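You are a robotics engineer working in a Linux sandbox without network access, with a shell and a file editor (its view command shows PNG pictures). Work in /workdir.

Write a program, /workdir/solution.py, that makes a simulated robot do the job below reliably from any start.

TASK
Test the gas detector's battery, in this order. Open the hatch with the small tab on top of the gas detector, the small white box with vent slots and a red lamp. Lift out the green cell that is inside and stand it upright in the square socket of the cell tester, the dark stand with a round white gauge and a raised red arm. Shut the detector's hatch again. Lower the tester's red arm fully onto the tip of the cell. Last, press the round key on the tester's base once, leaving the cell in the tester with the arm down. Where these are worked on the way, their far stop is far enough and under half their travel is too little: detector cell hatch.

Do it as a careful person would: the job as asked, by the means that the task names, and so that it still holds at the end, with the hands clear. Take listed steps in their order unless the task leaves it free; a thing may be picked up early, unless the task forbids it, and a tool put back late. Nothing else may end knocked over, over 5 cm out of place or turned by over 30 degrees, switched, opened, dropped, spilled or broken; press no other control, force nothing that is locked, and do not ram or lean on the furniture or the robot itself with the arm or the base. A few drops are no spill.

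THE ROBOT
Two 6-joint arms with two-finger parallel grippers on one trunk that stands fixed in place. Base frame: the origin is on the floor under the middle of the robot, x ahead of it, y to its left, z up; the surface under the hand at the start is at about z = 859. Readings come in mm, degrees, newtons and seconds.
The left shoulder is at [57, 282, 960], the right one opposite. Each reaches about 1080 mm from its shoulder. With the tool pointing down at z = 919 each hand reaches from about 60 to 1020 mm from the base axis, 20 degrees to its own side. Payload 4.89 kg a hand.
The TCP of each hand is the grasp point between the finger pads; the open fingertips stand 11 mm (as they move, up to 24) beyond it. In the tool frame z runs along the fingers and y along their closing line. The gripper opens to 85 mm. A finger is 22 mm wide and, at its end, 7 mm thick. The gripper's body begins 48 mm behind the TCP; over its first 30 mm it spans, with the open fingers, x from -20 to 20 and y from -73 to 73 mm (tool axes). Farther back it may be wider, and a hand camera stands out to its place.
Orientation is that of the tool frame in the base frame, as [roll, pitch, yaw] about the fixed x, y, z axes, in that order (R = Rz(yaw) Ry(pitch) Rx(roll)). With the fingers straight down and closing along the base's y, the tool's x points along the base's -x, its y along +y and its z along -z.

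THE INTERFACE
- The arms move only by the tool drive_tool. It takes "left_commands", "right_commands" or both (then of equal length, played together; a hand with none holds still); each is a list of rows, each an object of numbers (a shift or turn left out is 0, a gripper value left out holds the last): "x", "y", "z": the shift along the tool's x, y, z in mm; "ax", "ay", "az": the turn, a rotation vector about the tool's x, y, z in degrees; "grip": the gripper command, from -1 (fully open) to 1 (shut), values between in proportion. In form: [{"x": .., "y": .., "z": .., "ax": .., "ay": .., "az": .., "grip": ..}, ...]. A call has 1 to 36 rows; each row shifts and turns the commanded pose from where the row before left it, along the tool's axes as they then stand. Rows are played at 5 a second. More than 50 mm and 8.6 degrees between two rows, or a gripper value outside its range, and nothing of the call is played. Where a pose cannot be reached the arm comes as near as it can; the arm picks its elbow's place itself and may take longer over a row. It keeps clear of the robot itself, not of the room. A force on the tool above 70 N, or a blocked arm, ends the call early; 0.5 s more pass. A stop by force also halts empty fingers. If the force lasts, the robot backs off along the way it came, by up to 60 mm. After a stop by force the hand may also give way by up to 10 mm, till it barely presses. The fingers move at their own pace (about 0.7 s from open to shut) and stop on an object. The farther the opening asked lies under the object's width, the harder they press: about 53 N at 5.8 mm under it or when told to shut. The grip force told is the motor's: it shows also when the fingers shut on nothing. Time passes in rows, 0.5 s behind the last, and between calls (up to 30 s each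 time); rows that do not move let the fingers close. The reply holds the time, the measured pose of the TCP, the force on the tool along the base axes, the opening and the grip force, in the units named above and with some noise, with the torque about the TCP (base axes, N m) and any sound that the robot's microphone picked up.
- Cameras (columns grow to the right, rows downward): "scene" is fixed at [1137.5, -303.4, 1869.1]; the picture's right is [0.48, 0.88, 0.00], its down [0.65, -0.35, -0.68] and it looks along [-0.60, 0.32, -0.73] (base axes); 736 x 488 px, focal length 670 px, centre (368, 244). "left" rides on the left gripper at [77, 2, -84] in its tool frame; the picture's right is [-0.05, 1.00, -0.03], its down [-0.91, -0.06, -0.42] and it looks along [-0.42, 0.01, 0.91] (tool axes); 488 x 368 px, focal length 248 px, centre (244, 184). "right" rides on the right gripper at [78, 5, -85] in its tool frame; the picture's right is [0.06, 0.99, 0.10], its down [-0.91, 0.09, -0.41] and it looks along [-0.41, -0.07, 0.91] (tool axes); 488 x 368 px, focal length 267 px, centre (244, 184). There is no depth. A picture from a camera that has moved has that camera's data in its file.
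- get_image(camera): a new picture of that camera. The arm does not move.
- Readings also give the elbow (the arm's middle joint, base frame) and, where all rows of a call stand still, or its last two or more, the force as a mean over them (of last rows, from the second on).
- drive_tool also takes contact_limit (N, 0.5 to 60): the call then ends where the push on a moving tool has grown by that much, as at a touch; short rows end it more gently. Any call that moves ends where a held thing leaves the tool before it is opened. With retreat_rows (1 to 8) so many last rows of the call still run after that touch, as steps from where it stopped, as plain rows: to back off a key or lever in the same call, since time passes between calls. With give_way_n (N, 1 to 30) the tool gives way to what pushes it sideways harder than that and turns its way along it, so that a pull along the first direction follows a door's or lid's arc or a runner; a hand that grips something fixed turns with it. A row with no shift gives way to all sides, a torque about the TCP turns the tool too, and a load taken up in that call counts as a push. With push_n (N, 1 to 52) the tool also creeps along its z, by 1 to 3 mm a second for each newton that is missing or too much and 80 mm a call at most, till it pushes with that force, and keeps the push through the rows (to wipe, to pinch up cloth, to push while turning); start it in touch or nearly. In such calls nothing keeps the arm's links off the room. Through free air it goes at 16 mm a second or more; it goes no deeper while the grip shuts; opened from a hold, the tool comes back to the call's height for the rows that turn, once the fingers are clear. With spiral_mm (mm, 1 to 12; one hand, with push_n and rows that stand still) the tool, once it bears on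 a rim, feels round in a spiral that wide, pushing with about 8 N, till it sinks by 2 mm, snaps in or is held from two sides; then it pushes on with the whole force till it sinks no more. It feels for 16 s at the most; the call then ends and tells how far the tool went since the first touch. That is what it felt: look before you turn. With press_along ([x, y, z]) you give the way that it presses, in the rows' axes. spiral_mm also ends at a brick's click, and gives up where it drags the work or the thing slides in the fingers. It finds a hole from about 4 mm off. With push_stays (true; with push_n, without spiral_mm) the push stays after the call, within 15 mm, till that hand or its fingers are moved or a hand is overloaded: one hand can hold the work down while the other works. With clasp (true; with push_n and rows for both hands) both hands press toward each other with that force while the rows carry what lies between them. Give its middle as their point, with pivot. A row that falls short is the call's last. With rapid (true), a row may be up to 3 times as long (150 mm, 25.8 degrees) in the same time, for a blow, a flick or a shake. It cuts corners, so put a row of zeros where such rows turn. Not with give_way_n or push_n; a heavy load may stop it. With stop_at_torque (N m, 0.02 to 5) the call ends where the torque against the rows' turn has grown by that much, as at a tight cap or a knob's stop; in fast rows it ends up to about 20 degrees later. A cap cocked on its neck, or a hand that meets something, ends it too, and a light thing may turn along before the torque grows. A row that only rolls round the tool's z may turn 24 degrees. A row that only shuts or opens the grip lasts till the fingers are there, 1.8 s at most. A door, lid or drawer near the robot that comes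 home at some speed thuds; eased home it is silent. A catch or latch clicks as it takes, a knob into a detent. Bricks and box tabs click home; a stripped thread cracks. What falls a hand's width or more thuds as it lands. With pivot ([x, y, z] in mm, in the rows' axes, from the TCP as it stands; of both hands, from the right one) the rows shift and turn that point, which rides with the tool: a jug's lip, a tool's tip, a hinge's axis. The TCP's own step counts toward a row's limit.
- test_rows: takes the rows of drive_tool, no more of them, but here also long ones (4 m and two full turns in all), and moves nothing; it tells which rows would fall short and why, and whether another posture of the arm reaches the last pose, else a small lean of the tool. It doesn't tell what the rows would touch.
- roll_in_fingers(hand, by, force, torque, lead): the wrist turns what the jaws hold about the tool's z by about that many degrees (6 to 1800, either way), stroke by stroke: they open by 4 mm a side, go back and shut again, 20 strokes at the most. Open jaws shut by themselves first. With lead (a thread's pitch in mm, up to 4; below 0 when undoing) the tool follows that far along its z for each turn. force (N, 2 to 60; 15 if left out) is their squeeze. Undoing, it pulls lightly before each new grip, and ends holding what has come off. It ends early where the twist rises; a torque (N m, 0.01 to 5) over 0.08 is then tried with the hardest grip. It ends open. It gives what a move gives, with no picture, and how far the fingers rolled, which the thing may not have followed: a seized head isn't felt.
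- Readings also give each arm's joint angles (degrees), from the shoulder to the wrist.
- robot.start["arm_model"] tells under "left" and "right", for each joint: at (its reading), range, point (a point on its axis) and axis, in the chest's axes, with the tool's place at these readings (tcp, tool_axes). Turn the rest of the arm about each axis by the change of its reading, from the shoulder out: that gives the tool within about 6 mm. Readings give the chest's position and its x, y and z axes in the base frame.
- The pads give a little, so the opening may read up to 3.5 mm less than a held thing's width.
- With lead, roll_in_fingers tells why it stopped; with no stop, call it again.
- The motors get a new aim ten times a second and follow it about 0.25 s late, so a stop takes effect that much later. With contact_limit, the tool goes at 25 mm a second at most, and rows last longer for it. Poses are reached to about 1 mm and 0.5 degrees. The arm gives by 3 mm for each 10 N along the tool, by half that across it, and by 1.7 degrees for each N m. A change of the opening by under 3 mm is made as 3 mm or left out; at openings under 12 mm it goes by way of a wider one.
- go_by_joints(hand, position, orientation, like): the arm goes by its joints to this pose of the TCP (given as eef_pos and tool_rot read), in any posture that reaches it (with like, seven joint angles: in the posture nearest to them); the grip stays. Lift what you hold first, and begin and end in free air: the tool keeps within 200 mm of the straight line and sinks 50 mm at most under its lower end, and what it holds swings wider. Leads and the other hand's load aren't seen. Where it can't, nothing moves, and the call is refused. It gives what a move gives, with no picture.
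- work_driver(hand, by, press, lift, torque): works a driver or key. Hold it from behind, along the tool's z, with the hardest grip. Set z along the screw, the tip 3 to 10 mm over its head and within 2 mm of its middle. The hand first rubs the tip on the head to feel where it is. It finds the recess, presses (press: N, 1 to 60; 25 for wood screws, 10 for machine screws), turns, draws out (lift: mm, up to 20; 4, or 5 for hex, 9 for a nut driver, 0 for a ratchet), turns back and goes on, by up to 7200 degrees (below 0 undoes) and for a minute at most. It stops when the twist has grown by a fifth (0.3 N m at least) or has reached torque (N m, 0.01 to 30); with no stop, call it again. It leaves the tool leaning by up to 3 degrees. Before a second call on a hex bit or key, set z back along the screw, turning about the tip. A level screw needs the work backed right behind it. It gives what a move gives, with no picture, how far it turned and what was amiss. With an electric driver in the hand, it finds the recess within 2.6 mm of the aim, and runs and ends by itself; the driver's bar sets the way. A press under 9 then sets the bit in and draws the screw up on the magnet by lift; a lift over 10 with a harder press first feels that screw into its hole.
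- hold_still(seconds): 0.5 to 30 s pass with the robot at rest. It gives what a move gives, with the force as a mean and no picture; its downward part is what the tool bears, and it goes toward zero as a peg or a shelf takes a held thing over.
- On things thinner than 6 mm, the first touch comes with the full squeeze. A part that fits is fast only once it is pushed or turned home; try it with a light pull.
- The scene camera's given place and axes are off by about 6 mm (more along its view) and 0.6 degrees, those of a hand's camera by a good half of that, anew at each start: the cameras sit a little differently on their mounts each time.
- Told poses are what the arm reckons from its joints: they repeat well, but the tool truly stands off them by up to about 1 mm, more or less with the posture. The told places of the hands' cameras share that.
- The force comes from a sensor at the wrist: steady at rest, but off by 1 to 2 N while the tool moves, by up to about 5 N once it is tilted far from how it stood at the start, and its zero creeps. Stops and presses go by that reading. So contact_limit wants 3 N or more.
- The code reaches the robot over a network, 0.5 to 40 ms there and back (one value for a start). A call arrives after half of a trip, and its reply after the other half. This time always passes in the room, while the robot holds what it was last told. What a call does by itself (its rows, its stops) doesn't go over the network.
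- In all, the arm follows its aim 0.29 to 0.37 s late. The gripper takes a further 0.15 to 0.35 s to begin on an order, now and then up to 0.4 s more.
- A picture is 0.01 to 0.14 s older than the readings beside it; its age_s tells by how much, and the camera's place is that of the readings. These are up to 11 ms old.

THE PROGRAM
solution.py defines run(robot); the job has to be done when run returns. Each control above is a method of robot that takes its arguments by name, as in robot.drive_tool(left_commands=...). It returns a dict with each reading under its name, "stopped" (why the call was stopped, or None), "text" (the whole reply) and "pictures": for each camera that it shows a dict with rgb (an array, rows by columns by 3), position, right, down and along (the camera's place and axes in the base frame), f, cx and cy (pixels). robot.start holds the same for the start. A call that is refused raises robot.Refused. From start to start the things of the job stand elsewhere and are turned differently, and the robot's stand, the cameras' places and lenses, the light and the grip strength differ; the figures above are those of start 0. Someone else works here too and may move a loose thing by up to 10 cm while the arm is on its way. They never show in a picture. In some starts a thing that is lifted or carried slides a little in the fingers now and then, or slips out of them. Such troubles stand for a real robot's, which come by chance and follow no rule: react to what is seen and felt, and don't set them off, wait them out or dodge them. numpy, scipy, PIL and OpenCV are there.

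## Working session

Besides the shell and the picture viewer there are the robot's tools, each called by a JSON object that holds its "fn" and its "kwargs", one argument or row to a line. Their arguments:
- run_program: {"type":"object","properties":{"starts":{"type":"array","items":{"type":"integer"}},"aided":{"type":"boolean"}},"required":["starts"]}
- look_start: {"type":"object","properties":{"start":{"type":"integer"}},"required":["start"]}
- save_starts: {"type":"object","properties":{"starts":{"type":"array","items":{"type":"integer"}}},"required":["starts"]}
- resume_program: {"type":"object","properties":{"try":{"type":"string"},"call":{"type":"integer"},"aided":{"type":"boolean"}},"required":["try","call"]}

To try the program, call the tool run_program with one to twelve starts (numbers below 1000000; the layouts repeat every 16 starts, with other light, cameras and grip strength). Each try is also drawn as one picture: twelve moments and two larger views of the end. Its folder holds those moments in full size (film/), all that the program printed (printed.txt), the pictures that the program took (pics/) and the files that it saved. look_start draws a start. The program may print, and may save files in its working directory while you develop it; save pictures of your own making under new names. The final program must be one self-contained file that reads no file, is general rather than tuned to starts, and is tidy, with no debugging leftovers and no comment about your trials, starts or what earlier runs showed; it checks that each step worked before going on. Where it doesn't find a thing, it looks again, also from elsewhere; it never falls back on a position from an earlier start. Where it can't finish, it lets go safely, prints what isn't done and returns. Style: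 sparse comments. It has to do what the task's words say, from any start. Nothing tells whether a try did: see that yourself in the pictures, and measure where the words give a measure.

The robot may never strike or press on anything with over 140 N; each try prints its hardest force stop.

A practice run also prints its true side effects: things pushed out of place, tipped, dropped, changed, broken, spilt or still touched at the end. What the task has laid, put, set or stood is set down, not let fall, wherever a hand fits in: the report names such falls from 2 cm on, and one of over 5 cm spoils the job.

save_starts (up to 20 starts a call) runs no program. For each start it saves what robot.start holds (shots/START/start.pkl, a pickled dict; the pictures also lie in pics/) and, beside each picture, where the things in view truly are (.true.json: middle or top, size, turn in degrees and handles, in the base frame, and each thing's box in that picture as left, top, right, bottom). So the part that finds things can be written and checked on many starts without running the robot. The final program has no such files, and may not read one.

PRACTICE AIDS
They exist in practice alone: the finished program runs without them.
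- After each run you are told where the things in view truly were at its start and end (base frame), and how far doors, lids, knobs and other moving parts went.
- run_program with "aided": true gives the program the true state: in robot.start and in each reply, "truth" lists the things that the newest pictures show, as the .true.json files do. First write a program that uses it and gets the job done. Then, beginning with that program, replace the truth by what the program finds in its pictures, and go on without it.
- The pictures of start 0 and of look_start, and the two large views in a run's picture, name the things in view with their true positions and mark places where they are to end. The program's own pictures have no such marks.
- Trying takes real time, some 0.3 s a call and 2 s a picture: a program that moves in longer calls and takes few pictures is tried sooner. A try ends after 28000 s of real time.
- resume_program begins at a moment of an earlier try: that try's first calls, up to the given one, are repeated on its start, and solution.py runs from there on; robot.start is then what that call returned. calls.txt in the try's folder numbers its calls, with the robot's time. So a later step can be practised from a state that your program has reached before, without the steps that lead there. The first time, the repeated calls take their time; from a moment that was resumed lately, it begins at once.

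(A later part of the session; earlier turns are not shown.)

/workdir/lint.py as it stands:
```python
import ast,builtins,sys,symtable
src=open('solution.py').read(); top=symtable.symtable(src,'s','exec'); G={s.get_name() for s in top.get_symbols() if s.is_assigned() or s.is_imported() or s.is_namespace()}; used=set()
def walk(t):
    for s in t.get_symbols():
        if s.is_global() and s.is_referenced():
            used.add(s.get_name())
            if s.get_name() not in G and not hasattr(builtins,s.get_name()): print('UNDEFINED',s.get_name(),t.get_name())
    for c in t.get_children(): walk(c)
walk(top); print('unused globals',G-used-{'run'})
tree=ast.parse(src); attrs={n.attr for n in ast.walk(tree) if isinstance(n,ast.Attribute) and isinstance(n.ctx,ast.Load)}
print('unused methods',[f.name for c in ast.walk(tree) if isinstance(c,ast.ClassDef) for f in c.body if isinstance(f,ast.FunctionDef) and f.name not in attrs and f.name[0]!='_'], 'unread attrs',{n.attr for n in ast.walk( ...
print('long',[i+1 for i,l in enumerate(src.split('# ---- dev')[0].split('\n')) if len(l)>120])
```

{"fn": "run_program", "kwargs": {
  "starts": [3210,3211,3212,3213,3214,3215]
}}

```text
start 3210: the program ran to its end; ended at 262 s after 211 calls; force stops 0; side effects: none; picture: runs/051_start3210/film.png
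truly, at the start (base frame, mm): detector cell hatch middle [445.0, 78.0, 861.0], turned to -0.0 degrees (shut 0.0, open 130.0); tester bay top [489.0, -79.0, 804.0], turned -74.0 degrees; tester contact arm middle [478.0, -40.0, 874.0], turned to 120.0 degrees (shut 0.0, open 120.0); cell test key middle [502.0, -124.0, 807.0], slid to -0.0 (shut 0.0, open 3.0); detector test key middle [458.0, 134.0, 873.0], slid to -0.0 (shut 0.0, open 3.0); cell tester middle [517.0, -90.0, 835.0], turned -74.0 degrees; ink pad middle [656.0, 164.0, 796.0], turned -81.0 degrees; gas detector middle [453.0, 114.0, 830.0], turned -103.0 degrees; cleaned stamp middle [574.0, 73.0, 822.0], turned -88.0 degrees; changeover card middle [606.0, -23.0, 791.0], turned -80.0 degrees; door key card middle [623.0, -396.0, 791.0], turned -85.0 degrees; door key card middle [684.0, -390.0, 791.0], turned -82.0 degrees
truly, at the end (base frame, mm): detector cell hatch middle [444.0, 77.0, 861.0], turned to -0.0 degrees (shut 0.0, open 130.0); rechargeable cell middle [490.0, -79.0, 827.0], turned 28.0 degrees; tester bay top [489.0, -79.0, 804.0], turned -74.0 degrees; tester contact arm middle [488.0, -73.0, 854.0], turned to -0.0 degrees (shut 0.0, open 120.0); cell test key middle [502.0, -124.0, 807.0], slid to -0.0 (shut 0.0, open 3.0); cell tester middle [517.0, -90.0, 835.0], turned -74.0 degrees; detector test key middle [457.0, 133.0, 873.0], slid to -0.0 (shut 0.0, open 3.0); changeover card middle [606.0, -23.0, 791.0], turned -80.0 degrees; cleaned stamp middle [574.0, 73.0, 822.0], turned -88.0 degrees; gas detector middle [452.0, 112.0, 830.0], turned -103.0 degrees; ink pad middle [656.0, 164.0, 796.0], turned -81.0 degrees; door key card middle [623.0, -396.0, 791.0], turned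 -85.0 degrees; door key card middle [684.0, -390.0, 791.0], turned -82.0 degrees
truly, parts that move: detector cell hatch turns from 0 (shut) to 130 (open) degrees: -0 at the start, -0 to 130 on the way, -0 at the end; tester contact arm turns from 0 (shut) to 120 (open) degrees: 120 at the start, -0 to 120 on the way, -0 at the end; cell test key slides from 0 (shut) to 3 (open) mm: -0 at the start, -0 to 2.8 on the way, -0 at the end; detector test key slides from 0 (shut) to 3 (open) mm: -0 at the start, -0 to -0 on the way, -0 at the end; charger contact bar turns from 0 (shut) to 110 (open) degrees: -0 at the start, -0 to -0 on the way, -0 at the end
The cell has been tested.

start 3211: the program ran to its end; ended at 257 s after 201 calls; force stops 0; side effects: none; picture: runs/051_start3211/film.png
truly, at the start (base frame, mm): detector cell hatch middle [458.0, 98.0, 968.0], turned to -0.0 degrees (shut 0.0, open 130.0); rechargeable cell middle [459.0, 108.0, 947.0], turned 83.0 degrees; tester bay top [469.0, -72.0, 902.0], turned -95.0 degrees; tester contact arm middle [473.0, -26.0, 983.0], turned to 120.0 degrees (shut 0.0, open 120.0); cell test key middle [464.0, -126.0, 907.0], slid to -0.0 (shut 0.0, open 3.0); detector test key middle [466.0, 164.0, 982.0], slid to -0.0 (shut 0.0, open 3.0); gas detector middle [463.0, 140.0, 933.0], turned -97.0 degrees; cleaned stamp middle [582.0, 82.0, 924.0], turned -91.0 degrees; cell tester middle [495.0, -95.0, 939.0], turned -95.0 degrees; ink pad middle [677.0, 180.0, 894.0], turned -84.0 degrees; changeover card middle [611.0, -29.0, 888.0], turned -83.0 degrees; door key card middle [605.0, -455.0, 888.0], turned -89.0 degrees; door key card middle [675.0, -453.0, 888.0], turned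 -85.0 degrees
truly, at the end (base frame, mm): detector cell hatch middle [457.0, 95.0, 968.0], turned to -0.0 degrees (shut 0.0, open 130.0); rechargeable cell middle [469.0, -73.0, 930.0], turned 7.0 degrees; tester bay top [469.0, -72.0, 903.0], turned -95.0 degrees; tester contact arm middle [470.0, -66.0, 960.0], turned to -0.0 degrees (shut 0.0, open 120.0); cell test key middle [464.0, -126.0, 907.0], slid to -0.0 (shut 0.0, open 3.0); cell tester middle [495.0, -95.0, 939.0], turned -95.0 degrees; detector test key middle [464.0, 160.0, 982.0], slid to -0.0 (shut 0.0, open 3.0); changeover card middle [611.0, -29.0, 888.0], turned -83.0 degrees; gas detector middle [462.0, 136.0, 933.0], turned -97.0 degrees; cleaned stamp middle [582.0, 82.0, 924.0], turned -91.0 degrees; ink pad middle [677.0, 180.0, 894.0], turned -84.0 degrees
truly, parts that move: detector cell hatch turns from 0 (shut) to 130 (open) degrees: -0 at the start, -0 to 130 on the way, -0 at the end; tester contact arm turns from 0 (shut) to 120 (open) degrees: 120 at the start, -0 to 120 on the way, -0 at the end; cell test key slides from 0 (shut) to 3 (open) mm: -0 at the start, -0 to 3.2 on the way, -0 at the end; detector test key slides from 0 (shut) to 3 (open) mm: -0 at the start, -0 to -0 on the way, -0 at the end; charger contact bar turns from 0 (shut) to 110 (open) degrees: -0 at the start, -0 to -0 on the way, -0 at the end; soaps drawer slides from 0 (shut) to 409 (open) mm: 0 at the start, 0 to 0 on the way, 0 at the end
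The cell has been tested.

start 3212: the program ran to its end; ended at 258 s after 197 calls; force stops 0; side effects: none; picture: runs/051_start3212/film.png
truly, at the start (base frame, mm): detector cell hatch middle [436.0, 82.0, 949.0], turned to -0.0 degrees (shut 0.0, open 130.0); tester bay top [427.0, -70.0, 890.0], turned -83.0 degrees; tester contact arm middle [422.0, -31.0, 963.0], turned to 115.4 degrees (shut 0.0, open 120.0); cell test key middle [432.0, -118.0, 894.0], slid to -0.0 (shut 0.0, open 3.0); detector test key middle [450.0, 139.0, 961.0], slid to -0.0 (shut 0.0, open 3.0); ink pad middle [633.0, 169.0, 883.0], turned -88.0 degrees; gas detector middle [445.0, 118.0, 917.0], turned -104.0 degrees; cleaned stamp middle [546.0, 84.0, 910.0], turned -95.0 degrees; cell tester middle [453.0, -86.0, 923.0], turned -83.0 degrees; door key card middle [534.0, -411.0, 878.0], turned -93.0 degrees; key safe door middle [902.0, 448.0, 1267.0], turned to 0.0 degrees (shut 0.0, open 100.0); door key card middle [597.0, -413.0, 878.0], turned -89.0 degrees; changeover card middle [565.0, -19.0, 877.0], turned -87.0 degrees; door key card middle [659.0, -416.0, 878.0], turned -91.0 degrees; wrapped lavender soap middle [593.0, -515.0, 901.0], turned -89.0 degrees; wrapped lavender soap middle [535.0, -514.0, 884.0], turned -90.0 degrees
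truly, at the end (base frame, mm): detector cell hatch middle [435.0, 80.0, 949.0], turned to -0.0 degrees (shut 0.0, open 130.0); rechargeable cell middle [427.0, -70.0, 915.0], turned 7.0 degrees; tester bay top [427.0, -71.0, 890.0], turned -83.0 degrees; tester contact arm middle [426.0, -65.0, 941.0], turned to -0.0 degrees (shut 0.0, open 120.0); cell test key middle [432.0, -118.0, 894.0], slid to -0.0 (shut 0.0, open 3.0); cell tester middle [453.0, -86.0, 923.0], turned -83.0 degrees; detector test key middle [449.0, 137.0, 961.0], slid to -0.0 (shut 0.0, open 3.0); gas detector middle [444.0, 116.0, 917.0], turned -104.0 degrees; changeover card middle [565.0, -19.0, 877.0], turned -87.0 degrees; cleaned stamp middle [546.0, 84.0, 910.0], turned -95.0 degrees; ink pad middle [633.0, 169.0, 883.0], turned -88.0 degrees; door key card middle [534.0, -411.0, 878.0], turned -93.0 degrees; door key card middle [597.0, -413.0, 878.0], turned -89.0 degrees
truly, parts that move: detector cell hatch turns from 0 (shut) to 130 (open) degrees: -0 at the start, -0 to 130 on the way, -0 at the end; tester contact arm turns from 0 (shut) to 120 (open) degrees: 115.4 at the start, -0 to 115.5 on the way, -0 at the end; cell test key slides from 0 (shut) to 3 (open) mm: -0 at the start, -0 to 2.9 on the way, -0 at the end; detector test key slides from 0 (shut) to 3 (open) mm: -0 at the start, -0 to -0 on the way, -0 at the end; key safe door turns from 0 (shut) to 100 (open) degrees: 0 at the start, 0 to 0 on the way, 0 at the end; charger contact bar turns from 0 (shut) to 110 (open) degrees: -0 at the start, -0 to -0 on the way, -0 at the end
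The cell has been tested.

start 3213: the program ran to its end; ended at 250 s after 204 calls; force stops 0; side effects: none; picture: runs/051_start3213/film.png
truly, at the start (base frame, mm): detector cell hatch middle [363.0, 130.0, 861.0], turned to -0.0 degrees (shut 0.0, open 130.0); tester bay top [381.0, 0.0, 805.0], turned -82.0 degrees; tester contact arm middle [376.0, 39.0, 874.0], turned to 115.8 degrees (shut 0.0, open 120.0); cell test key middle [387.0, -45.0, 808.0], slid to -0.0 (shut 0.0, open 3.0); cell tester middle [407.0, -14.0, 836.0], turned -82.0 degrees; charger contact bar middle [759.0, -91.0, 857.0], turned to -0.0 degrees (shut 0.0, open 110.0); ink pad middle [555.0, 216.0, 798.0], turned -85.0 degrees; door key card middle [549.0, -329.0, 792.0], turned -86.0 degrees; door key card middle [489.0, -330.0, 792.0], turned -89.0 degrees; door key card middle [610.0, -328.0, 792.0], turned -88.0 degrees; changeover card middle [498.0, 37.0, 792.0], turned -84.0 degrees; card write key middle [732.0, -328.0, 828.0], slid to -0.0 (shut 0.0, open 3.0); detector test key middle [378.0, 185.0, 873.0], slid to -0.0 (shut 0.0, open 3.0); cell charger middle [762.0, -91.0, 810.0], turned -87.0 degrees; cell charger plug middle [903.0, -58.0, 956.0], turned -87.0 degrees; key card coder middle [771.0, -275.0, 808.0], turned -87.0 degrees
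truly, at the end (base frame, mm): detector cell hatch middle [363.0, 128.0, 861.0], turned to -0.0 degrees (shut 0.0, open 130.0); rechargeable cell middle [381.0, 0.0, 828.0], turned 19.0 degrees; tester bay top [381.0, 0.0, 805.0], turned -82.0 degrees; tester contact arm middle [381.0, 6.0, 854.0], turned to -0.0 degrees (shut 0.0, open 120.0); cell test key middle [388.0, -45.0, 808.0], slid to -0.0 (shut 0.0, open 3.0); cell tester middle [407.0, -14.0, 836.0], turned -82.0 degrees; detector test key middle [377.0, 183.0, 873.0], slid to -0.0 (shut 0.0, open 3.0); changeover card middle [498.0, 37.0, 792.0], turned -84.0 degrees; gas detector middle [372.0, 163.0, 831.0], turned -104.0 degrees; cleaned stamp middle [475.0, 132.0, 823.0], turned -92.0 degrees; ink pad middle [555.0, 216.0, 798.0], turned -85.0 degrees; door key card middle [489.0, -330.0, 792.0], turned -89.0 degrees; door key card middle [549.0, -329.0, 792.0], turned -86.0 degrees; charger contact bar middle [759.0, -91.0, 857.0], turned to -0.0 degrees (shut 0.0, open 110.0); cotton guest napkin middle [651.0, 783.0, 802.0], its own corners [[785.0, 626.0, 801.0], [769.0, 940.0, 803.0], [527.0, 936.0, 802.0], [542.0, 622.0, 802.0]], 100% lying open; door key card middle [610.0, -328.0, 792.0], turned -88.0 degrees
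truly, parts that move: detector cell hatch turns from 0 (shut) to 130 (open) degrees: -0 at the start, -0 to 130 on the way, -0 at the end; tester contact arm turns from 0 (shut) to 120 (open) degrees: 115.8 at the start, -0 to 115.8 on the way, -0 at the end; cell test key slides from 0 (shut) to 3 (open) mm: -0 at the start, -0 to 2.8 on the way, -0 at the end; charger contact bar turns from 0 (shut) to 110 (open) degrees: -0 at the start, -0 to -0 on the way, -0 at the end; card write key slides from 0 (shut) to 3 (open) mm: -0 at the start, -0 to -0 on the way, -0 at the end; detector test key slides from 0 (shut) to 3 (open) mm: -0 at the start, -0 to -0 on the way, -0 at the end; shampoo drawer slides from 0 (shut) to 344 (open) mm: 0 at the start, 0 to 0 on the way, 0 at the end
The cell has been tested.

start 3214: the program ran to its end; ended at 279 s after 213 calls; force stops 1, the hardest at 70 N; side effects: none; picture: runs/051_start3214/film.png
truly, at the start (base frame, mm): detector cell hatch middle [481.0, 104.0, 955.0], turned to -0.0 degrees (shut 0.0, open 130.0); tester bay top [481.0, -74.0, 892.0], turned -79.0 degrees; tester contact arm middle [473.0, -32.0, 970.0], turned to 114.0 degrees (shut 0.0, open 120.0); cell test key middle [491.0, -125.0, 896.0], slid to -0.0 (shut 0.0, open 3.0); detector test key middle [506.0, 162.0, 968.0], slid to -0.0 (shut 0.0, open 3.0); gas detector middle [497.0, 141.0, 921.0], turned -113.0 degrees; cell tester middle [511.0, -88.0, 927.0], turned -79.0 degrees; cleaned stamp middle [621.0, 82.0, 913.0], turned -99.0 degrees; door key card middle [572.0, -431.0, 878.0], turned -97.0 degrees; door key card middle [639.0, -438.0, 878.0], turned -93.0 degrees; changeover card middle [634.0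, -27.0, 878.0], turned -91.0 degrees; wrapped lavender soap middle [564.0, -537.0, 887.0], turned -94.0 degrees; door key card middle [707.0, -445.0, 878.0], turned -95.0 degrees; ink pad middle [722.0, 163.0, 884.0], turned -92.0 degrees
truly, at the end (base frame, mm): detector cell hatch middle [480.0, 101.0, 955.0], turned to -0.0 degrees (shut 0.0, open 130.0); rechargeable cell middle [481.0, -74.0, 918.0], turned 23.0 degrees; tester bay top [481.0, -74.0, 892.0], turned -79.0 degrees; tester contact arm middle [480.0, -68.0, 947.0], turned to -0.0 degrees (shut 0.0, open 120.0); cell test key middle [491.0, -124.0, 896.0], slid to -0.0 (shut 0.0, open 3.0); cell tester middle [511.0, -88.0, 927.0], turned -79.0 degrees; detector test key middle [504.0, 159.0, 968.0], slid to -0.0 (shut 0.0, open 3.0); gas detector middle [496.0, 138.0, 921.0], turned -112.0 degrees; changeover card middle [634.0, -27.0, 878.0], turned -91.0 degrees; cleaned stamp middle [621.0, 82.0, 913.0], turned -99.0 degrees; ink pad middle [722.0, 163.0, 884.0], turned -92.0 degrees
truly, parts that move: detector cell hatch turns from 0 (shut) to 130 (open) degrees: -0 at the start, -0 to 130 on the way, -0 at the end; tester contact arm turns from 0 (shut) to 120 (open) degrees: 114 at the start, -0 to 114 on the way, -0 at the end; cell test key slides from 0 (shut) to 3 (open) mm: -0 at the start, -0 to 3.1 on the way, -0 at the end; detector test key slides from 0 (shut) to 3 (open) mm: -0 at the start, -0 to -0 on the way, -0 at the end; charger contact bar turns from 0 (shut) to 110 (open) degrees: -0 at the start, -0 to -0 on the way, -0 at the end
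The cell has been tested.

start 3215: the program ran to its end; ended at 259 s after 200 calls; force stops 0; side effects: none; picture: runs/051_start3215/film.png
truly, at the start (base frame, mm): detector cell hatch middle [436.0, 124.0, 944.0], turned to -0.0 degrees (shut 0.0, open 130.0); tester bay top [474.0, -30.0, 887.0], turned -79.0 degrees; tester contact arm middle [466.0, 7.0, 958.0], turned to 111.8 degrees (shut 0.0, open 120.0); cell test key middle [483.0, -76.0, 891.0], slid to -0.0 (shut 0.0, open 3.0); detector test key middle [451.0, 179.0, 956.0], slid to -0.0 (shut 0.0, open 3.0); gas detector middle [446.0, 159.0, 913.0], turned -105.0 degrees; cleaned stamp middle [562.0, 121.0, 906.0], turned -92.0 degrees; ink pad middle [642.0, 205.0, 879.0], turned -85.0 degrees; cell tester middle [500.0, -43.0, 919.0], turned -79.0 degrees; changeover card middle [586.0, 24.0, 874.0], turned -84.0 degrees; door key card middle [579.0, -347.0, 875.0], turned -89.0 degrees; door key card middle [640.0, -346.0, 875.0], turned -85.0 degrees
truly, at the end (base frame, mm): detector cell hatch middle [436.0, 122.0, 944.0], turned to -0.0 degrees (shut 0.0, open 130.0); rechargeable cell middle [474.0, -29.0, 911.0], turned 24.0 degrees; tester bay top [473.0, -30.0, 887.0], turned -79.0 degrees; tester contact arm middle [472.0, -24.0, 937.0], turned to -0.0 degrees (shut 0.0, open 120.0); cell test key middle [482.0, -76.0, 891.0], slid to -0.0 (shut 0.0, open 3.0); cell tester middle [500.0, -43.0, 919.0], turned -79.0 degrees; changeover card middle [586.0, 24.0, 874.0], turned -84.0 degrees; detector test key middle [451.0, 177.0, 956.0], slid to -0.0 (shut 0.0, open 3.0); cleaned stamp middle [562.0, 121.0, 906.0], turned -92.0 degrees; gas detector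 middle [445.0, 157.0, 913.0], turned -105.0 degrees; door key card middle [579.0, -347.0, 875.0], turned -89.0 degrees; ink pad middle [642.0, 205.0, 879.0], turned -85.0 degrees; door key card middle [640.0, -346.0, 875.0], turned -85.0 degrees; charger contact bar middle [850.0, -103.0, 940.0], turned to -0.0 degrees (shut 0.0, open 110.0); door key card middle [701.0, -344.0, 875.0], turned -87.0 degrees; cell charger middle [853.0, -103.0, 893.0], turned -86.0 degrees
truly, parts that move: detector cell hatch turns from 0 (shut) to 130 (open) degrees: -0 at the start, -0 to 130 on the way, -0 at the end; tester contact arm turns from 0 (shut) to 120 (open) degrees: 111.8 at the start, -0 to 111.9 on the way, -0 at the end; cell test key slides from 0 (shut) to 3 (open) mm: -0 at the start, -0 to 2.8 on the way, -0 at the end; detector test key slides from 0 (shut) to 3 (open) mm: -0 at the start, -0 to -0 on the way, -0 at the end; shampoo drawer slides from 0 (shut) to 346 (open) mm: 0 at the start, 0 to 0 on the way, 0 at the end; charger contact bar turns from 0 (shut) to 110 (open) degrees: -0 at the start, -0 to -0 on the way, -0 at the end; soaps drawer slides from 0 (shut) to 346 (open) mm: 0 at the start, 0 to 0 on the way, 0 at the end
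The cell has been tested.
```

```bash
cd /workdir && ls runs/051_start3214 && cat runs/051_start3214/printed.txt && cut -c1-220 runs/051_start3214/calls.txt | head -150
```

```text
calls.txt
film
film.png
pics
printed.txt
solution.py
The cell has been tested.
1 0.1 s get_image
2 0.1 s get_image
3 0.2 s get_image
4 2.5 s drive_tool
5 3.8 s drive_tool
6 3.8 s get_image
7 5.8 s drive_tool
8 5.9 s get_image
9 10.7 s test_rows
10 12.4 s drive_tool
11 12.4 s get_image
12 12.4 s test_rows
13 14.5 s drive_tool
14 14.6 s get_image
15 14.6 s test_rows
16 17.1 s drive_tool
17 17.1 s get_image
18 34.2 s test_rows
19 36.7 s drive_tool
20 36.8 s get_image
21 36.8 s test_rows
22 39.1 s drive_tool
23 39.1 s get_image
24 39.2 s test_rows
25 41.5 s drive_tool
26 41.5 s get_image
27 48.2 s test_rows
28 48.2 s test_rows
29 50.3 s drive_tool
30 54.0 s drive_tool
31 54.0 s get_image
32 56.0 s drive_tool
33 59.0 s drive_tool
34 61.5 s drive_tool
35 63.4 s drive_tool
36 65.2 s drive_tool
37 66.8 s drive_tool
38 67.7 s drive_tool
39 68.8 s drive_tool
40 69.7 s drive_tool
41 70.6 s drive_tool
42 71.5 s drive_tool
43 72.4 s drive_tool
44 73.2 s drive_tool
45 74.2 s drive_tool
46 75.1 s drive_tool
47 76.0 s drive_tool
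48 76.9 s drive_tool
49 77.9 s drive_tool
50 78.8 s drive_tool
51 79.6 s drive_tool
52 80.5 s drive_tool
53 82.0 s drive_tool
54 83.1 s drive_tool
55 84.8 s drive_tool
56 86.0 s drive_tool
57 88.3 s drive_tool
58 91.6 s drive_tool
59 94.0 s drive_tool
60 94.0 s test_rows
61 96.3 s drive_tool
62 96.3 s get_image
63 96.4 s test_rows
64 98.7 s drive_tool
65 98.7 s get_image
66 99.9 s test_rows
67 102.0 s drive_tool
68 102.9 s drive_tool
69 104.4 s drive_tool
70 105.9 s drive_tool
71 108.8 s drive_tool
72 110.2 s drive_tool
73 111.1 s drive_tool
74 111.2 s test_rows
75 113.5 s drive_tool
76 113.5 s get_image
77 113.5 s test_rows
78 115.8 s drive_tool
79 115.8 s get_image
80 117.2 s test_rows
81 119.0 s drive_tool
82 119.9 s drive_tool
83 121.4 s drive_tool
84 122.9 s drive_tool
85 125.8 s drive_tool
86 127.7 s drive_tool
87 128.6 s drive_tool
88 128.6 s test_rows
89 131.1 s drive_tool
90 131.1 s get_image
91 131.2 s test_rows
92 133.4 s drive_tool
93 133.5 s get_image
94 134.7 s test_rows
95 136.9 s drive_tool
96 137.0 s get_image
97 137.0 s test_rows
98 139.3 s drive_tool
99 139.3 s get_image
100 140.7 s test_rows
101 142.9 s drive_tool
102 147.0 s drive_tool
103 148.7 s drive_tool
104 150.6 s drive_tool
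105 152.1 s drive_tool
106 152.1 s test_rows
107 154.4 s drive_tool
108 154.5 s get_image
109 157.3 s drive_tool
110 158.2 s drive_tool
111 160.9 s drive_tool
112 160.9 s get_image
113 162.4 s drive_tool
114 164.1 s drive_tool
115 164.1 s test_rows
116 165.8 s drive_tool
117 165.9 s get_image
118 165.9 s test_rows
119 168.0 s drive_tool
120 168.0 s get_image
121 169.4 s test_rows
122 171.5 s drive_tool
123 171.5 s get_image
124 171.6 s test_rows
125 173.9 s drive_tool
126 173.9 s get_image
127 175.1 s test_rows
128 177.6 s drive_tool
129 178.5 s drive_tool
130 180.0 s drive_tool
131 181.7 s drive_tool
132 184.6 s drive_tool
133 186.0 s drive_tool
134 186.9 s drive_tool
135 187.0 s test_rows
136 189.2 s drive_tool
137 189.3 s get_image
138 189.3 s test_rows
139 191.6 s drive_tool
140 191.7 s get_image
141 193.0 s test_rows
142 195.1 s drive_tool
143 196.0 s drive_tool
144 197.5 s drive_tool
145 198.9 s drive_tool
146 201.8 s drive_tool
147 203.3 s drive_tool
148 204.2 s drive_tool
149 204.2 s test_rows
150 206.7 s drive_tool
```

```bash
cd /workdir && cat dev/wrap.py && cat build.sh && cat pl.py && sed -n 495,700p solution.py
```

```text
# ---- dev logging
import pickle, time, sys, traceback
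_run = run
def run(robot):
    np.set_printoptions(precision=1, suppress=True, linewidth=200)
    data, log, J, T = [], [], [], {}
    def where():
        return "/".join(f.name for f in traceback.extract_stack() if f.name in dir(Job) and f.name not in ("snap", "achieve", "__init__"))
    call0, snap0, init0 = Rig.call, Job.snap, Job.__init__
    def call(self, name, **kw):
        r = call0(self, name, **kw)
        for t in r.get("truth") or []: T[t["name"]] = t
        if name == "drive_tool":
            o = {k: v for k, v in kw.items() if "commands" not in k}
            log.append("%.1f %s %s %s | %s %s" % (r["clock"], where(), o or "", " ; ".join("%s p%s F%s w%s g%s" % (s[0].upper(), r[s + "_eef_pos"], r[s + "_ft_force"], r[s + "_width"], r[s + "_grasp_force"]) for s in ("left", "right") if s + "_commands" in kw), r.get("heard", ""), "TOUCH" if "as was asked" in str(r["stopped"]) else (r["stopped"] or "")[:130]))
            if any("out of reach" in k for k in r): log.append("   OUT OF REACH")
        elif name == "test_rows" and "every row" not in r["text"]: log.append("   test: " + r["text"][:160].replace("\n", " "))
        return r
    def snap(self, camera="right"):
        v = snap0(self, camera)
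        data.append(dict(tag=where(), cam=camera, pic=self.rig.readings["pictures"][camera], p=self.right.place, R=self.right.axes, width=self.right.width, truth=dict(T), state=self.bench.state.copy(), held=self.held and tuple(self.held), hands={h.side: (h.place, h.axes, h.width) for h in (self.left, self.right)}))
        log.append("   pic %d %s" % (len(data) - 1, where()))
        return v
    def init(self, robot):
        J.append(self); init0(self, robot)
    drive0 = Rig.drive
    def drive(self, rows, **kw):
        r = drive0(self, rows, **kw)
        log[-1] += " E" + " ".join("%s%.1f" % (h.place - h.aim[0], np.degrees(Rotation.from_matrix(h.axes @ h.aim[1].T).magnitude())) for h in rows)
        return r
    Rig.drive = drive
    saved = [(Rig, "drive", drive0), (Rig, "call", call0), (Job, "snap", snap0), (Job, "__init__", init0)]
    def spy(cls, name):
        f = getattr(cls, name); saved.append((cls, name, f))
        def g(self, *a, **k):
            t = time.process_time(); r = f(self, *a, **k)
            log.append("   %s %s -> %s state %s (%.1fs)" % (name, getattr(a[0], "name", "") if a else "", np.round(r, 2) if isinstance(r, float) else r, J[0].bench.state * np.r_[[1] * 7, 100, [1] * 8], time.process_time() - t))
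            return r
        setattr(cls, name, g)
    Rig.call, Job.snap, Job.__init__ = call, snap, init
    for c, n in ((Bench, "search"), (Bench, "follow"), (View, "area")) + tuple(globals().get("SPY", ())): spy(c, n)
    try:
        _run(robot)
    finally:
        for c, n, f in saved: setattr(c, n, f)
        pickle.dump(data, open("data.pkl", "wb")); open("log.txt", "w").write("\n".join(log) + "\n")
#!/bin/sh
cd /workdir; cat src/[a-z]_*.py "$@" > solution.py; python -m py_compile solution.py; wc -l solution.py
python lint.py
import sys, re, glob, numpy as np
for f in sorted(glob.glob("runs/%s*/log.txt" % sys.argv[1])):
    print(f); r0 = None; out = []
    for l in open(f):
        if "pull_tab" in l and " L p" in l:
            m = re.findall(r"p\[([^\]]*)\] F\[([^\]]*)\] w([\d.]+) g([\d.-]+)", l)
            v = np.array([[*map(float, (a + "," + b + "," + c + "," + d).split(","))] for a, b, c, d in m])
            if r0 is None: r0 = v; out.append("\n grip %.0f:" % v[0, 7])
            note = l.split("|")[1].split(" E[")[0].strip()[:60]
            out.append("%.0f/%.0f(%.0f/%.1f w%.1f)%s" % (-v[1, 5], v[1, 2] - r0[1, 2], v[0, 5], v[0, 2] - r0[0, 2], v[0, 6], note and " " + note))
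        elif "pull_tab" not in l: r0 = None
    print(" ".join(out))
        reply = self.call("drive_tool", **{f"{hand.side}_commands": rows[hand] for hand in rows}, **options)
        short = next((key for key in reply if "out of reach" in key), None)
        for hand in (self.left, self.right):
            if reply["stopped"] or hand in rows and (short or "push_n" in options):
                hand.aim = hand.place, hand.axes
                continue
            for row in rows.get(hand, ()):
                (place, axes), step = hand.aim, [row.get(key, 0) for key in ROW_KEYS]
                hand.aim = place + axes @ step[:3], axes @ spin(step[3:])
        return reply["stopped"] or short


class Hand:
    """One arm. `aim` is its commanded pose, from which rows are reckoned; `place` and `axes` are measured."""

    def __init__(self, rig, side):
        self.rig, self.side = rig, side
        self.aim = self.place, self.axes

    def read(self, name):
        return np.array(self.rig.readings[f"{self.side}_{name}"], float)

    @property
    def place(self):
        return self.read("eef_pos")

    @property
    def axes(self):
        return Rotation.from_euler("xyz", self.read("tool_rot"), degrees=True).as_matrix()

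    @property
    def force(self):
        return self.read("ft_force")

    @property
    def width(self):
        return float(self.read("width"))

    def holds(self, width):
        return abs(self.width - width) < 4 and self.read("grasp_force") > 8

    def parts(self):
        return moved(gripper(self.width), self.place, self.axes)

    def row(self, shift, twist=np.zeros(3), axes=None):
        """A row for a shift and a twist that are given in the base's axes."""
        axes = self.aim[1] if axes is None else axes
        return dict(zip(ROW_KEYS, map(float, np.r_[shift @ axes, twist @ axes])))

    def rows(self, poses, step=45, swing=8):
        (place, axes), rows = self.aim, []
        for goal, goal_axes in poses:
            twist = np.degrees(Rotation.from_matrix(goal_axes @ axes.T).as_rotvec())
            count = int(max(np.linalg.norm(goal - place) / step, np.linalg.norm(twist) / swing) + 0.999)
            rows += [self.row((goal - place) / count, twist / count, spin(twist * i / count) @ axes)
                     for i in range(count)]
            place, axes = goal, goal_axes
        return rows or [{}]

    def reaches(self, poses):
        rows = self.rows(poses, 400, 90)
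        return "every row" in self.rig.call("test_rows", **{f"{self.side}_commands": rows})["text"]

    def drive(self, rows, opening=None, **options):
        if opening is not None:
            rows = [dict(row, grip=float(np.clip(1 - 2 * opening / OPEN, -1, 1))) for row in rows]
        for i in range(0, len(rows), 36):
            stopped = self.rig.drive({self: rows[i:i + 36]}, **options)
            if stopped:
                return stopped
        return None

    def settle(self):
        """Gives a hand that lags behind its aim a moment to arrive."""
        return self.drive([{}] * 3) if np.linalg.norm(self.place - self.aim[0]) > 3 else None

    def follow(self, poses, step=45, opening=None, slack=7, **options):
        stopped = self.drive(self.rows(poses, step), opening, **options) or self.settle()
        if np.linalg.norm(self.place - poses[-1][0]) > slack:
            self.aim = self.place, self.axes
            raise Trouble(f"the {self.side} hand fell short of its goal ({stopped or 'held back'})")

    def move(self, place, axes=None, **options):
        self.follow([(place, self.aim[1] if axes is None else axes)], **options)

    def touch(self, place, limit=4, slack=np.inf):
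        """Goes slowly toward the place, reckoned from the measured one, until something is felt."""
        self.aim = self.place, self.aim[1]
        self.move(place, slack=slack, contact_limit=limit)

    def creep(self, place):
        """The last stretch to a place close to things, given up at a touch."""
        self.touch(place, 5, slack=3)

    def grip(self, opening):
        self.drive([{}, {}], opening)

    def lift(self, height):
        self.move(self.place + height * UP, step=25, slack=np.inf)

    def press(self, clicks, rest, step, depth):
        """Presses down till the thing bears: lightly after a further click, else hard. Tells whether it did."""
        for _ in range(int(depth / step)):
            push = (self.force - rest)[2]
            if push > (6 if self.rig.clicks > clicks else 60) or self.drive([self.row(-step * UP)]):
                return True
        return False


# ---------------------------------------------------------------- getting about and looking

SURVEY = [(420, -200), (480, 60), (340, -60), (330, -330), (600, -380), (620, -120), (620, 140), (320, 100)]
PARKED = (400, 480)
RIGHT_BASE = np.array([60, -420, 0])
BEFORE_TESTER = (10, -115, 0)


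class Scout:
    """Finds the things with the right hand's camera and keeps track of them."""

    def __init__(self, robot):
        self.rig, self.bench = Rig(robot), Bench()
        self.left, self.right = self.rig.left, self.rig.right
        self.tester, self.detector = self.bench.tester, self.bench.detector
        self.survey_height = (self.left.place[2] + self.right.place[2]) / 2 + 30
        self.held, self.clearest, self.latest = None, {}, {}
        first = self.snap()
        self.far = [first]
        self.lens, self.gaze = (first.eye - self.right.place) @ first.tool, first.axes[:, 2] @ first.tool

    @property
    def scale(self):
        return self.tester.scale

    @property
    def front(self):
        """The way that the tester's gauge faces."""
        return -self.tester.axes[:, 1]

    def route(self, place, axes):
        """The right hand's way to a pose over the tops of the things, or None if it is out of reach."""
        def over(point, inward):
            rise = max(self.bench.level[0] + 140 * self.scale + (55 if self.held else 32) - point[2], 0)
            return point + rise * UP + inward * rise * unit((RIGHT_BASE - point) * (1, 1, 0))

        start, start_axes = self.right.aim
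        for inward in (0, 0.7):
            poses = [(over(start, inward), start_axes), (over(place, inward), axes), (place, axes)]
            if self.right.reaches(poses):
                return poses
        return None

    def travel(self, place, axes, opening=None, poses=None):
        poses = poses or self.route(place, axes)
        if not poses:
            raise Trouble("the place is out of the right hand's reach")
        self.right.follow(poses, opening=opening)
        if opening is not None and abs(self.right.width - opening) > 3:
            self.right.grip(opening)

    def snap(self, camera="right"):
        picture = self.rig.call("get_image", camera=camera)["pictures"][camera]
        blind = self.left.parts() + self.right.parts()
        return View(picture, blind, self.right.axes, self.bench.mount) if camera == "right" else View(picture, blind)

    def look(self, target, side, stands, distance=230):
        """Pictures of a point from each (bearing from `side`, tilt), leaning as far as the reach needs."""
        views = []
        for bearing, tilt in stands:
            for extra in range(0, 41, 8):
                axes = turn(np.cross(UP, RIGHT_BASE - target), extra) @ lean(turn(UP, bearing) @ side, tilt)
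                place = target - axes @ (self.lens + distance * self.gaze)
                poses = self.route(place, axes)
                if poses:
                    self.travel(place, axes, None if self.held else OPEN, poses)
                    views.append(self.snap())
                    break
        return views

    def park_left(self):
        self.left.move(np.append(PARKED, self.survey_height), lean(-X, 0), slack=100)

    def survey(self, spot):
        self.right.move(np.append(spot, self.survey_height), lean(-X, 0), slack=np.inf)
        self.far = self.far[-2:] + [self.snap()]

    def find_tester(self):
        bench, tester = self.bench, self.tester
        others = [self.snap("left"), self.snap("scene")]
        self.park_left()
        self.survey(SURVEY[0])
        for spot in SURVEY[1:]:
            self.survey(spot)
            for place in red_places(others + self.far)[:3]:
                bench.reset(place[2] - 92)
                if bench.search(tester, self.far, place, 70, level=True) > 0.32:
                    near = self.look(tester.at((-10, -10, 60)), self.front, ((-40, -15), (0, 12), (60, 0)))
                    tester.nudge(near, grid(30, 5, 30), (-6, 0, 6), 5)
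                    bench.fit([tester], near, (12, 10, 8, 8, 6, 5, 4, 3, 2), mount=True, level=True)
                    self.clearest[tester] = bench.follow(tester, near)
                    if self.clearest[tester] > 0.42:
                        return near
        raise Trouble("the cell tester was not found")

    def look_round_detector(self):
        return self.look(self.detector.at((0, 0, 65)), self.front, ((0, 12), (45, -10), (90, 12)))
```

```bash
cd /workdir && sed -n 700,1141p solution.py
```

```text
        return self.look(self.detector.at((0, 0, 65)), self.front, ((0, 12), (45, -10), (90, 12)))

    def find_detector(self, near):
        bench, detector, close = self.bench, self.detector, []
        for reach, offset in ((250, (-60, 200)), (250, (-160, 0)), (330, (-60, -220))):
            detector.pose[3] = 0
            if bench.search(detector, self.far + near + close, self.tester.pose, reach) > 0.25:
                close = self.look_round_detector()
                bench.search(detector, close, detector.pose.copy(), 90)
                if bench.follow(detector, close) > 0.4:
                    return close
            self.survey(self.tester.pose[:2] + offset)
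        return None

    def find_detector_from_left(self):
        """The left hand's camera points the detector out where glare leaves little of it in the right one's."""
        tester, detector, views = self.tester, self.detector, []
        for offset in ((-40, 110, 230), (-90, 290, 230)):
            self.left.move(tester.at((0, 0, 0)) + offset, lean(-X, 0), slack=np.inf)
            views.append(self.snap("left"))
        self.park_left()
        detector.pose[3] = 0
        if self.bench.search(detector, views, tester.pose, 400) < 0.3:
            raise Trouble("the gas detector was not found")
        close = self.look_round_detector()
        detector.nudge(close, grid(10, 2), (-3, 0, 3), 2)
        return close

    def find_things(self):
        near = self.find_tester()
        close = self.find_detector(near) or self.find_detector_from_left()
        self.bench.fit([self.tester, self.detector], near + close, (5, 4, 3, 3, 2, 2, 1.5, 1.5), mount=True, level=True)
        self.clearest[self.detector] = self.detector.match(close)[0]

    def track(self, thing):
        """Looks at a thing anew, and seeks it if it has been moved."""
        for distance in (230, 260, 300, 230):
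            if thing is self.detector:
                views = self.look(thing.at((15, 0, 65)), thing.axes[:, 0], ((-50, 0), (0, 12)), distance)
            else:
                target = thing.at((-10, 40, 80) if self.held else (-10, -10, 60))
                views = self.look(target, self.front, ((45, 0), (0, 10)), distance)
            before, self.latest[thing] = thing.pose.copy(), views
            if self.bench.follow(thing, views) > 0.68 * self.clearest[thing]:
                return
            thing.pose[:] = before
            if self.bench.search(thing, views, before, 150) < 0.5 * self.clearest[thing]:
                thing.pose[:] = before
        raise Trouble(f"the {thing.name} is no longer to be seen")

    def glance(self, thing, leeway=3):
        """Makes sure from where the hand is that the thing has stayed in its place."""
        shifts = grid(16, 2)
        merits = thing.match([self.snap()], 2, shifts)
        if merits.max() < 0.5 * self.clearest[thing] or np.linalg.norm(shifts[merits.argmax()]) > leeway:
            raise Trouble(f"the {thing.name} has been moved")

    def cell_stands_in(self, thing, seat):
        """Whether the latest pictures show green just over the seat and none beside it."""
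        close, wide = (sum(view.area(is_green, thing.at(seat + 30 * UP), radius) for view in self.latest[thing])
                       for radius in (13, 24))
        return close > 8 and wide < 1.2 * close + 3

    def seek_cell(self):
        """A fallen cell, sought all round the tester, or None."""
        for spot in (BEFORE_TESTER, (-170, -110, 0), (-130, 70, 0), (110, 40, 0)):
            target = self.tester.at(spot) + 27 * UP
            for view in self.look(target, self.front, ((0, -10),), 360):
                rated = [(-np.linalg.norm(place - target), place) for place in green_places(view, target[2])]
                for place in distinct([pair for pair in rated if pair[0] > -220], 40)[:2]:
                    views = self.look(place, self.front, ((-50, -20), (0, 0), (60, -20)), 280)
                    cell = fallen_cell(views, place, self.scale)
                    if cell:
                        return cell
        return None


# ---------------------------------------------------------------- the job

# The point that the held cell will rest on, in the tool's axes, and how the tool has to stand for that:
# its bearing from the tester's front and its tilt. Held without tilt, the cell lies.
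Held = namedtuple("Held", "foot bearing tilt")

# Where the socket is felt for: along the pads, where the cell may have slid, and across them.
DABS = sorted(product(range(-8, 9, 2), (-2, 0, 2)), key=lambda dab: np.hypot(dab[0], 1.8 * dab[1]))


class Job(Scout):
    def __init__(self, robot):
        super().__init__(robot)
        self.left_hold, self.drawn = None, np.zeros(3)

    def achieve(self, thing, attempt, done, tries):
        """Makes the attempt and looks at the thing, until `done` accepts what was felt and seen."""
        trouble = Trouble(f"the {thing.name} did not end up as it should")
        for _ in range(tries):
            try:
                felt = attempt()
            except Trouble as mishap:
                felt, trouble = None, mishap
                print(f"Looking again: {mishap}.")
                self.withdraw()
            self.track(thing)
            if done(felt):
                return
        raise trouble

    def withdraw(self):
        if not self.right.holds(CELL_WIDTH * self.scale):
            self.held = None
        if not self.held and 4 < self.right.width < 26:
            self.right.grip(self.right.width + 14)
        self.right.lift(45)

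    def stand_clear(self):
        """Sets down whatever the hands hold and takes them away."""
        for action in (self.withdraw, self.set_cell_down, self.return_detector, self.let_go):
            try:
                action()
            except Trouble as trouble:
                print(f"While standing clear: {trouble}.")

    # -- holding the detector

    def steady(self, place):
        self.left_hold = place
        self.left.creep(place)
        self.left.grip(SHUT)
        if not self.left.holds(DETECTOR_WIDTH * self.scale):
            raise Trouble("the left hand did not get hold of the detector")

    def hold_rear(self):
        if self.left_hold is None:
            axes, place = lean(-self.detector.axes[:, 0], 45), self.detector.at((-42, 0, 45))
            self.left.follow([(place - 110 * axes[:, 2] + 30 * UP, axes), (place - 65 * axes[:, 2], axes)], opening=74)
            self.steady(place)

    def let_go(self, park=True):
        """The left hand sets the detector down, opens and goes clear."""
        left = self.left
        if self.left_hold is not None:
            if left.place[2] > self.left_hold[2] + 2 and left.width < 60:
                left.move(np.append(left.aim[0][:2], self.left_hold[2]), slack=np.inf, contact_limit=30)
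            left.grip(OPEN)
            self.left_hold = None
            left.move(left.place - 75 * left.axes[:, 2], slack=np.inf)
        if park:
            height = max(min(self.bench.level[0] + 200, self.survey_height), left.place[2])
            left.follow([(np.append(spot, height), left.axes) for spot in (left.place[:2], PARKED)], slack=np.inf)

    def slide_detector(self, shift):
        self.hold_rear()
        self.left.move(self.left.aim[0] + shift, step=8)
        self.detector.pose[:2] += shift[:2]
        self.drawn += shift

    def return_detector(self):
        if self.drawn.any():
            self.slide_detector(-self.drawn)

    def way_into_reach(self):
        """How far the detector has to be drawn toward the robot for the right hand to work its tab."""
        detector = self.detector
        way = unit(np.cross(UP, self.tester.at((0, 0, 0)) - detector.at((0, 0, 0))))
        way *= -np.sign(way[0])
        for shift in np.outer((0, 40, 70, 100), way):
            if self.right.reaches([(detector.at((70, 0, 175)) + shift, lean(detector.axes[:, 0], 12))]):
                break
        return shift

    def take_hold(self):
        """Leaves the detector within reach, its hatch out of the catch and its rear in the left hand."""
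        try:
            if self.left_hold is not None:
                self.let_go()
            shift = np.zeros(3) if self.drawn.any() else self.way_into_reach()
            if shift.any():
                self.slide_detector(shift)
                self.let_go()
                self.track(self.detector)
            if self.detector.angle < 5:
                self.unlatch()
            self.hold_rear()
        except Trouble:
            self.withdraw()
            self.let_go()
            raise

    # -- the hatch

    def unlatch(self):
        """Pulls the tab out of its catch while the left hand straddles the detector and holds it down."""
        left, right, detector = self.left, self.right, self.detector
        ahead, across, _ = detector.axes.T
        axes = lean(ahead, 13)
        tab = detector.at((55, 0, 78), detector.angle) + 1.5 * ahead - 8 * UP - axes @ (-11, 0, TIP)
        straddle = detector.at((12, 0, 91)) - 15 * ahead - 36 * UP
        self.travel(tab + 70 * UP + 45 * ahead, axes, OPEN)
        left.move(straddle + 110 * UP, lean(-ahead, 8))
        self.glance(detector)
        left.move(straddle + 60 * UP, opening=70)
        self.steady(straddle)
        right.move(tab + 25 * UP + 10 * ahead, opening=36)
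        right.creep(tab)
        self.pull_tab(across)
        right.grip(36)
        right.follow([(right.place + 14 * (ahead + UP), axes), (tab + 70 * UP + 45 * ahead, axes)])
        self.let_go(park=False)

    def pull_tab(self, across):
        left, right = self.left, self.right
        left_rest, rest, left_start, start = left.force, right.force, left.place, right.place
        right.grip(SHUT)
        twist = 0
        for _ in range(24):
            pull, push = (rest - right.force)[2], (left.force - left_rest)[2]
            rise, left_rise = (right.place - start)[2], (left.place - left_start)[2]
            if rise > 13 + 0.3 * max(pull, 0) or right.width < 14 or left_rise < -6:
                break
            # The left hand answers the pull and its moment, so that the detector stays flat on the bench.
            sink = np.clip((min(61, 1.15 * pull + 4 + 5 * max(left_rise - 0.7, 0)) - push) / 2.8, -12, 3)
            nod = 0.11 * (pull + 3) - twist
            stopped = self.rig.drive({left: [left.row(-sink * UP, nod * across)], right: [right.row(2 * UP)]})
            twist = 0 if stopped else twist + nod
        self.rig.drive({hand: hand.rows([(hand.place, hand.axes)])[:1] for hand in (left, right)})

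    def swing(self, goal):
        """Pinches the tab lightly and leads it round the hinge."""
        right, detector = self.right, self.detector
        (ahead, across, _), angle = detector.axes.T, detector.angle

        def leaning(degrees):
            return lean(ahead, 12 + 0.22 * degrees)

        def outward(degrees):
            return 20 * unit(turn(-across, degrees) @ ahead - leaning(degrees)[:, 2])

        axes, corner = leaning(angle), 1 if angle + goal < 124 else -1
        slant = np.radians(np.clip(78 - 45 * corner - 1.22 * angle, -45, 45))
        place = detector.at((57, 0, 80 - 4 * np.tan(slant)), angle) - axes @ (-11 * corner, 0, TIP)
        self.travel(place - 45 * axes[:, 2], axes, 36)
        right.move(place + outward(angle))
        right.creep(place)
        for squeeze in (3, 6):
            right.grip(TAB_WIDTH * self.scale - squeeze)
            if right.holds(TAB_WIDTH * self.scale):
                break
        else:
            raise Trouble("the fingers missed the hatch's tab")
        offset = (place - detector.at((61, 0, 80), angle)) @ axes
        right.follow([(detector.at((61, 0, 80), a) + leaning(a) @ offset, leaning(a))
                      for a in np.linspace(angle, goal, 12)[1:]])
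        detector.pose[3] = goal
        right.grip(36)
        right.move(right.place + outward(goal))

    def press_hatch(self):
        axes = lean(self.detector.axes[:, 0], 12)
        shut, ajar = (self.detector.at((60, 0, 84), a) - axes @ (11, 0, TIP) for a in (0, self.detector.angle))
        self.travel(shut + 50 * UP, axes, SHUT)
        self.right.move(ajar + 5 * UP)
        clicks, rest = self.rig.clicks, self.right.force
        self.right.touch(shut - 3 * UP)
        home = self.right.press(clicks, rest, 2, 40)
        self.right.lift(60)
        return home

    def open_hatch(self):
        def attempt():
            if self.left_hold is None or self.detector.angle < 5:
                self.take_hold()
            else:
                self.swing(64 if self.detector.angle < 50 else 131)

        self.achieve(self.detector, attempt, lambda _: self.detector.angle > 120 and self.left_hold is not None, 8)

    def shut_hatch(self):
        def attempt():
            if self.detector.angle < 14:
                return self.press_hatch()
            self.swing(60 if self.detector.angle > 80 else 6)
            return False

        self.track(self.detector)
        self.achieve(self.detector, attempt, lambda home: home and self.detector.angle < 3.5, 8)
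        self.return_detector()
        self.let_go()

    # -- the cell

    def pinch_cell(self, place, axes, foot, bearing, tilt):
        right = self.right
        self.travel(place - 85 * axes[:, 2], axes, 26)
        right.creep(place)
        right.grip(SHUT)
        self.check_grip()
        self.held = Held((foot - right.place) @ right.axes * (1, 0, 1), bearing, tilt)
        right.move(right.place + 34 * UP, step=6)

    def take_standing_cell(self, foot, side, tilt, aside=0):
        axes = lean(side, tilt)
        place = foot + (26 * self.scale + 7.5) * UP + aside * side - TIP * axes[:, 2]
        self.pinch_cell(place, axes, foot, 12, tilt)
        self.right.move(place + 90 * UP + 30 * side, step=20)

    def take_fallen_cell(self, cell):
        """A lying cell is taken aslant by its tip if it lies ready before the tester, else by its middle."""
        cell.bench[0] = max(cell.bench[0], self.bench.level[0])
        tip, middle = cell.axes[:, 0], cell.at((0, 0, 0))
        away = min((thing.way_to(middle) + 0.1 * self.front for thing in (self.tester, self.detector)),
                   key=np.linalg.norm)
        if cell.angle:
            self.take_standing_cell(middle, unit(away), 8, 6)
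        elif np.linalg.norm(middle - self.tester.at(BEFORE_TESTER)) < 30 and tip @ self.tester.axes[:, 0] > 0.93:
            cell.bench[0], axes = self.bench.level[0], lean(-tip, -45)
            self.pinch_cell(cell.at((20, 0, 2)) - axes @ (-11, 0, TIP), axes, cell.at((-24.5, 0, 7)), 12, 45)
        else:
            sign, cramped = 1 if tip @ self.front > 0 else -1, np.linalg.norm(away) < 50
            axes = turn(np.cross(UP, away), 10 * cramped) @ lean(sign * tip, 0)
            self.pinch_cell(middle + (3 + cramped) * UP - TIP * axes[:, 2], axes, middle, 90 * sign, 0)

    def fetch_cell(self):
        self.track(self.detector)
        fallen = None if self.cell_stands_in(self.detector, CELL_SEAT) else self.seek_cell()
        if fallen:
            self.take_fallen_cell(fallen)
        else:
            self.take_standing_cell(self.detector.at(CELL_SEAT), self.detector.axes[:, 0], 22)

    def resting_pose(self, spot):
        """The pose of the right hand in which the held cell rests on a spot given in the tester's axes."""
        axes = lean(turn(UP, self.held.bearing) @ self.front, self.held.tilt)
        return self.tester.at(spot) - axes @ self.held.foot, axes

    def release_cell(self):
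        self.right.grip(CELL_WIDTH * self.scale + 5)
        self.held = None
        self.right.lift(110)

    def set_cell_down(self):
        if self.held:
            place, axes = self.resting_pose(BEFORE_TESTER)
            self.travel(place + 70 * UP, axes)
            self.right.touch(place - 10 * UP)
            self.release_cell()

    def check_grip(self):
        if not self.right.holds(CELL_WIDTH * self.scale):
            raise Trouble("the cell is not between the fingers")

    def insert_cell(self):
        """Dabs for the socket, as rubbing over its rim would drag the light tester along."""
        right, (seated, axes) = self.right, self.resting_pose(SOCKET)
        self.travel(seated + 90 * UP, axes)
        self.check_grip()
        self.glance(self.tester)
        right.creep(seated + 42 * UP)
        for along, across in DABS:
            spot = seated + along * np.cross(UP, axes[:, 1]) + across * axes[:, 1]
            right.creep(np.append(spot[:2], right.place[2]))
            right.touch(spot - 5 * UP)
            self.check_grip()
            self.glance(self.tester, 8)
            if right.place[2] < seated[2] + 13:
                self.release_cell()
                return
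            right.lift(6)
        self.set_cell_down()
        raise Trouble("the cell did not go into the socket")

    def move_cell(self):
        def attempt():
            if not self.held:
                self.fetch_cell()
            if self.held.tilt:
                self.insert_cell()
            else:
                self.set_cell_down()

        self.achieve(self.tester, attempt, lambda _: not self.held and self.cell_stands_in(self.tester, SOCKET), 7)

    # -- the tester

    def sweep_arm(self):
        right, tester = self.right, self.tester
        axes = lean(self.front, 15)
        arc = [tester.at(ARM_HINGE + (48, 0, 2), a) - 7 * tester.axes[:, 0] - TIP * axes[:, 2]
               for a in np.linspace(max(tester.angle, 10) + 17, 8, 20)]
        self.travel(arc[0] + 50 * UP, axes, SHUT)
        self.glance(tester)
        right.creep(arc[0])
        clicks, rest = self.rig.clicks, right.force
        right.follow([(place, axes) for place in arc[1:]])
        home = right.press(clicks, rest, 2, 40)
        right.lift(70)
        return home

    def lower_arm(self):
        self.achieve(self.tester, self.sweep_arm, lambda home: home and self.tester.angle < 6, 3)

    def push_key(self):
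        """Presses where the key was last seen, and returns that place."""
        right, key = self.right, self.tester.at(KEY)
        axes = lean(turn(UP, 45) @ self.front, 28)
        place = key - axes @ (9, 0, TIP)
        self.travel(place + 90 * UP, axes, SHUT)
        self.glance(self.tester)
        right.creep(place + 10 * UP)
        clicks, rest = self.rig.clicks, right.force
        right.move(place + 2 * UP)
        right.press(clicks, rest, 1.5, 24)
        right.lift(120)
        return key

    def press_key(self):
        clicks = self.rig.clicks

        def maybe_pressed(key):
            return self.rig.clicks > clicks or key is not None and np.linalg.norm(key - self.tester.at(KEY)) < 18

        # The key is to be pressed once, so only a sure miss is made up for.
        self.achieve(self.tester, self.push_key, maybe_pressed, 3)
        if self.rig.clicks == clicks:
            raise Trouble("no click came from the key")
        if self.tester.angle > 6:
            raise Trouble("the red arm did not stay down")


def run(robot):
    job = Job(robot)
    steps = [("finding the things", job.find_things), ("opening the hatch", job.open_hatch),
             ("standing the cell in the tester", job.move_cell), ("shutting the hatch", job.shut_hatch),
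             ("lowering the red arm", job.lower_arm), ("pressing the key", job.press_key)]
    for i, (_, step) in enumerate(steps):
        try:
            step()
        except Trouble as trouble:
            print(f"Stopped, as {trouble}. Not done: {', '.join(name for name, _ in steps[i:])}.")
            break
    else:
        print("The cell has been tested.")
    job.stand_clear()
```

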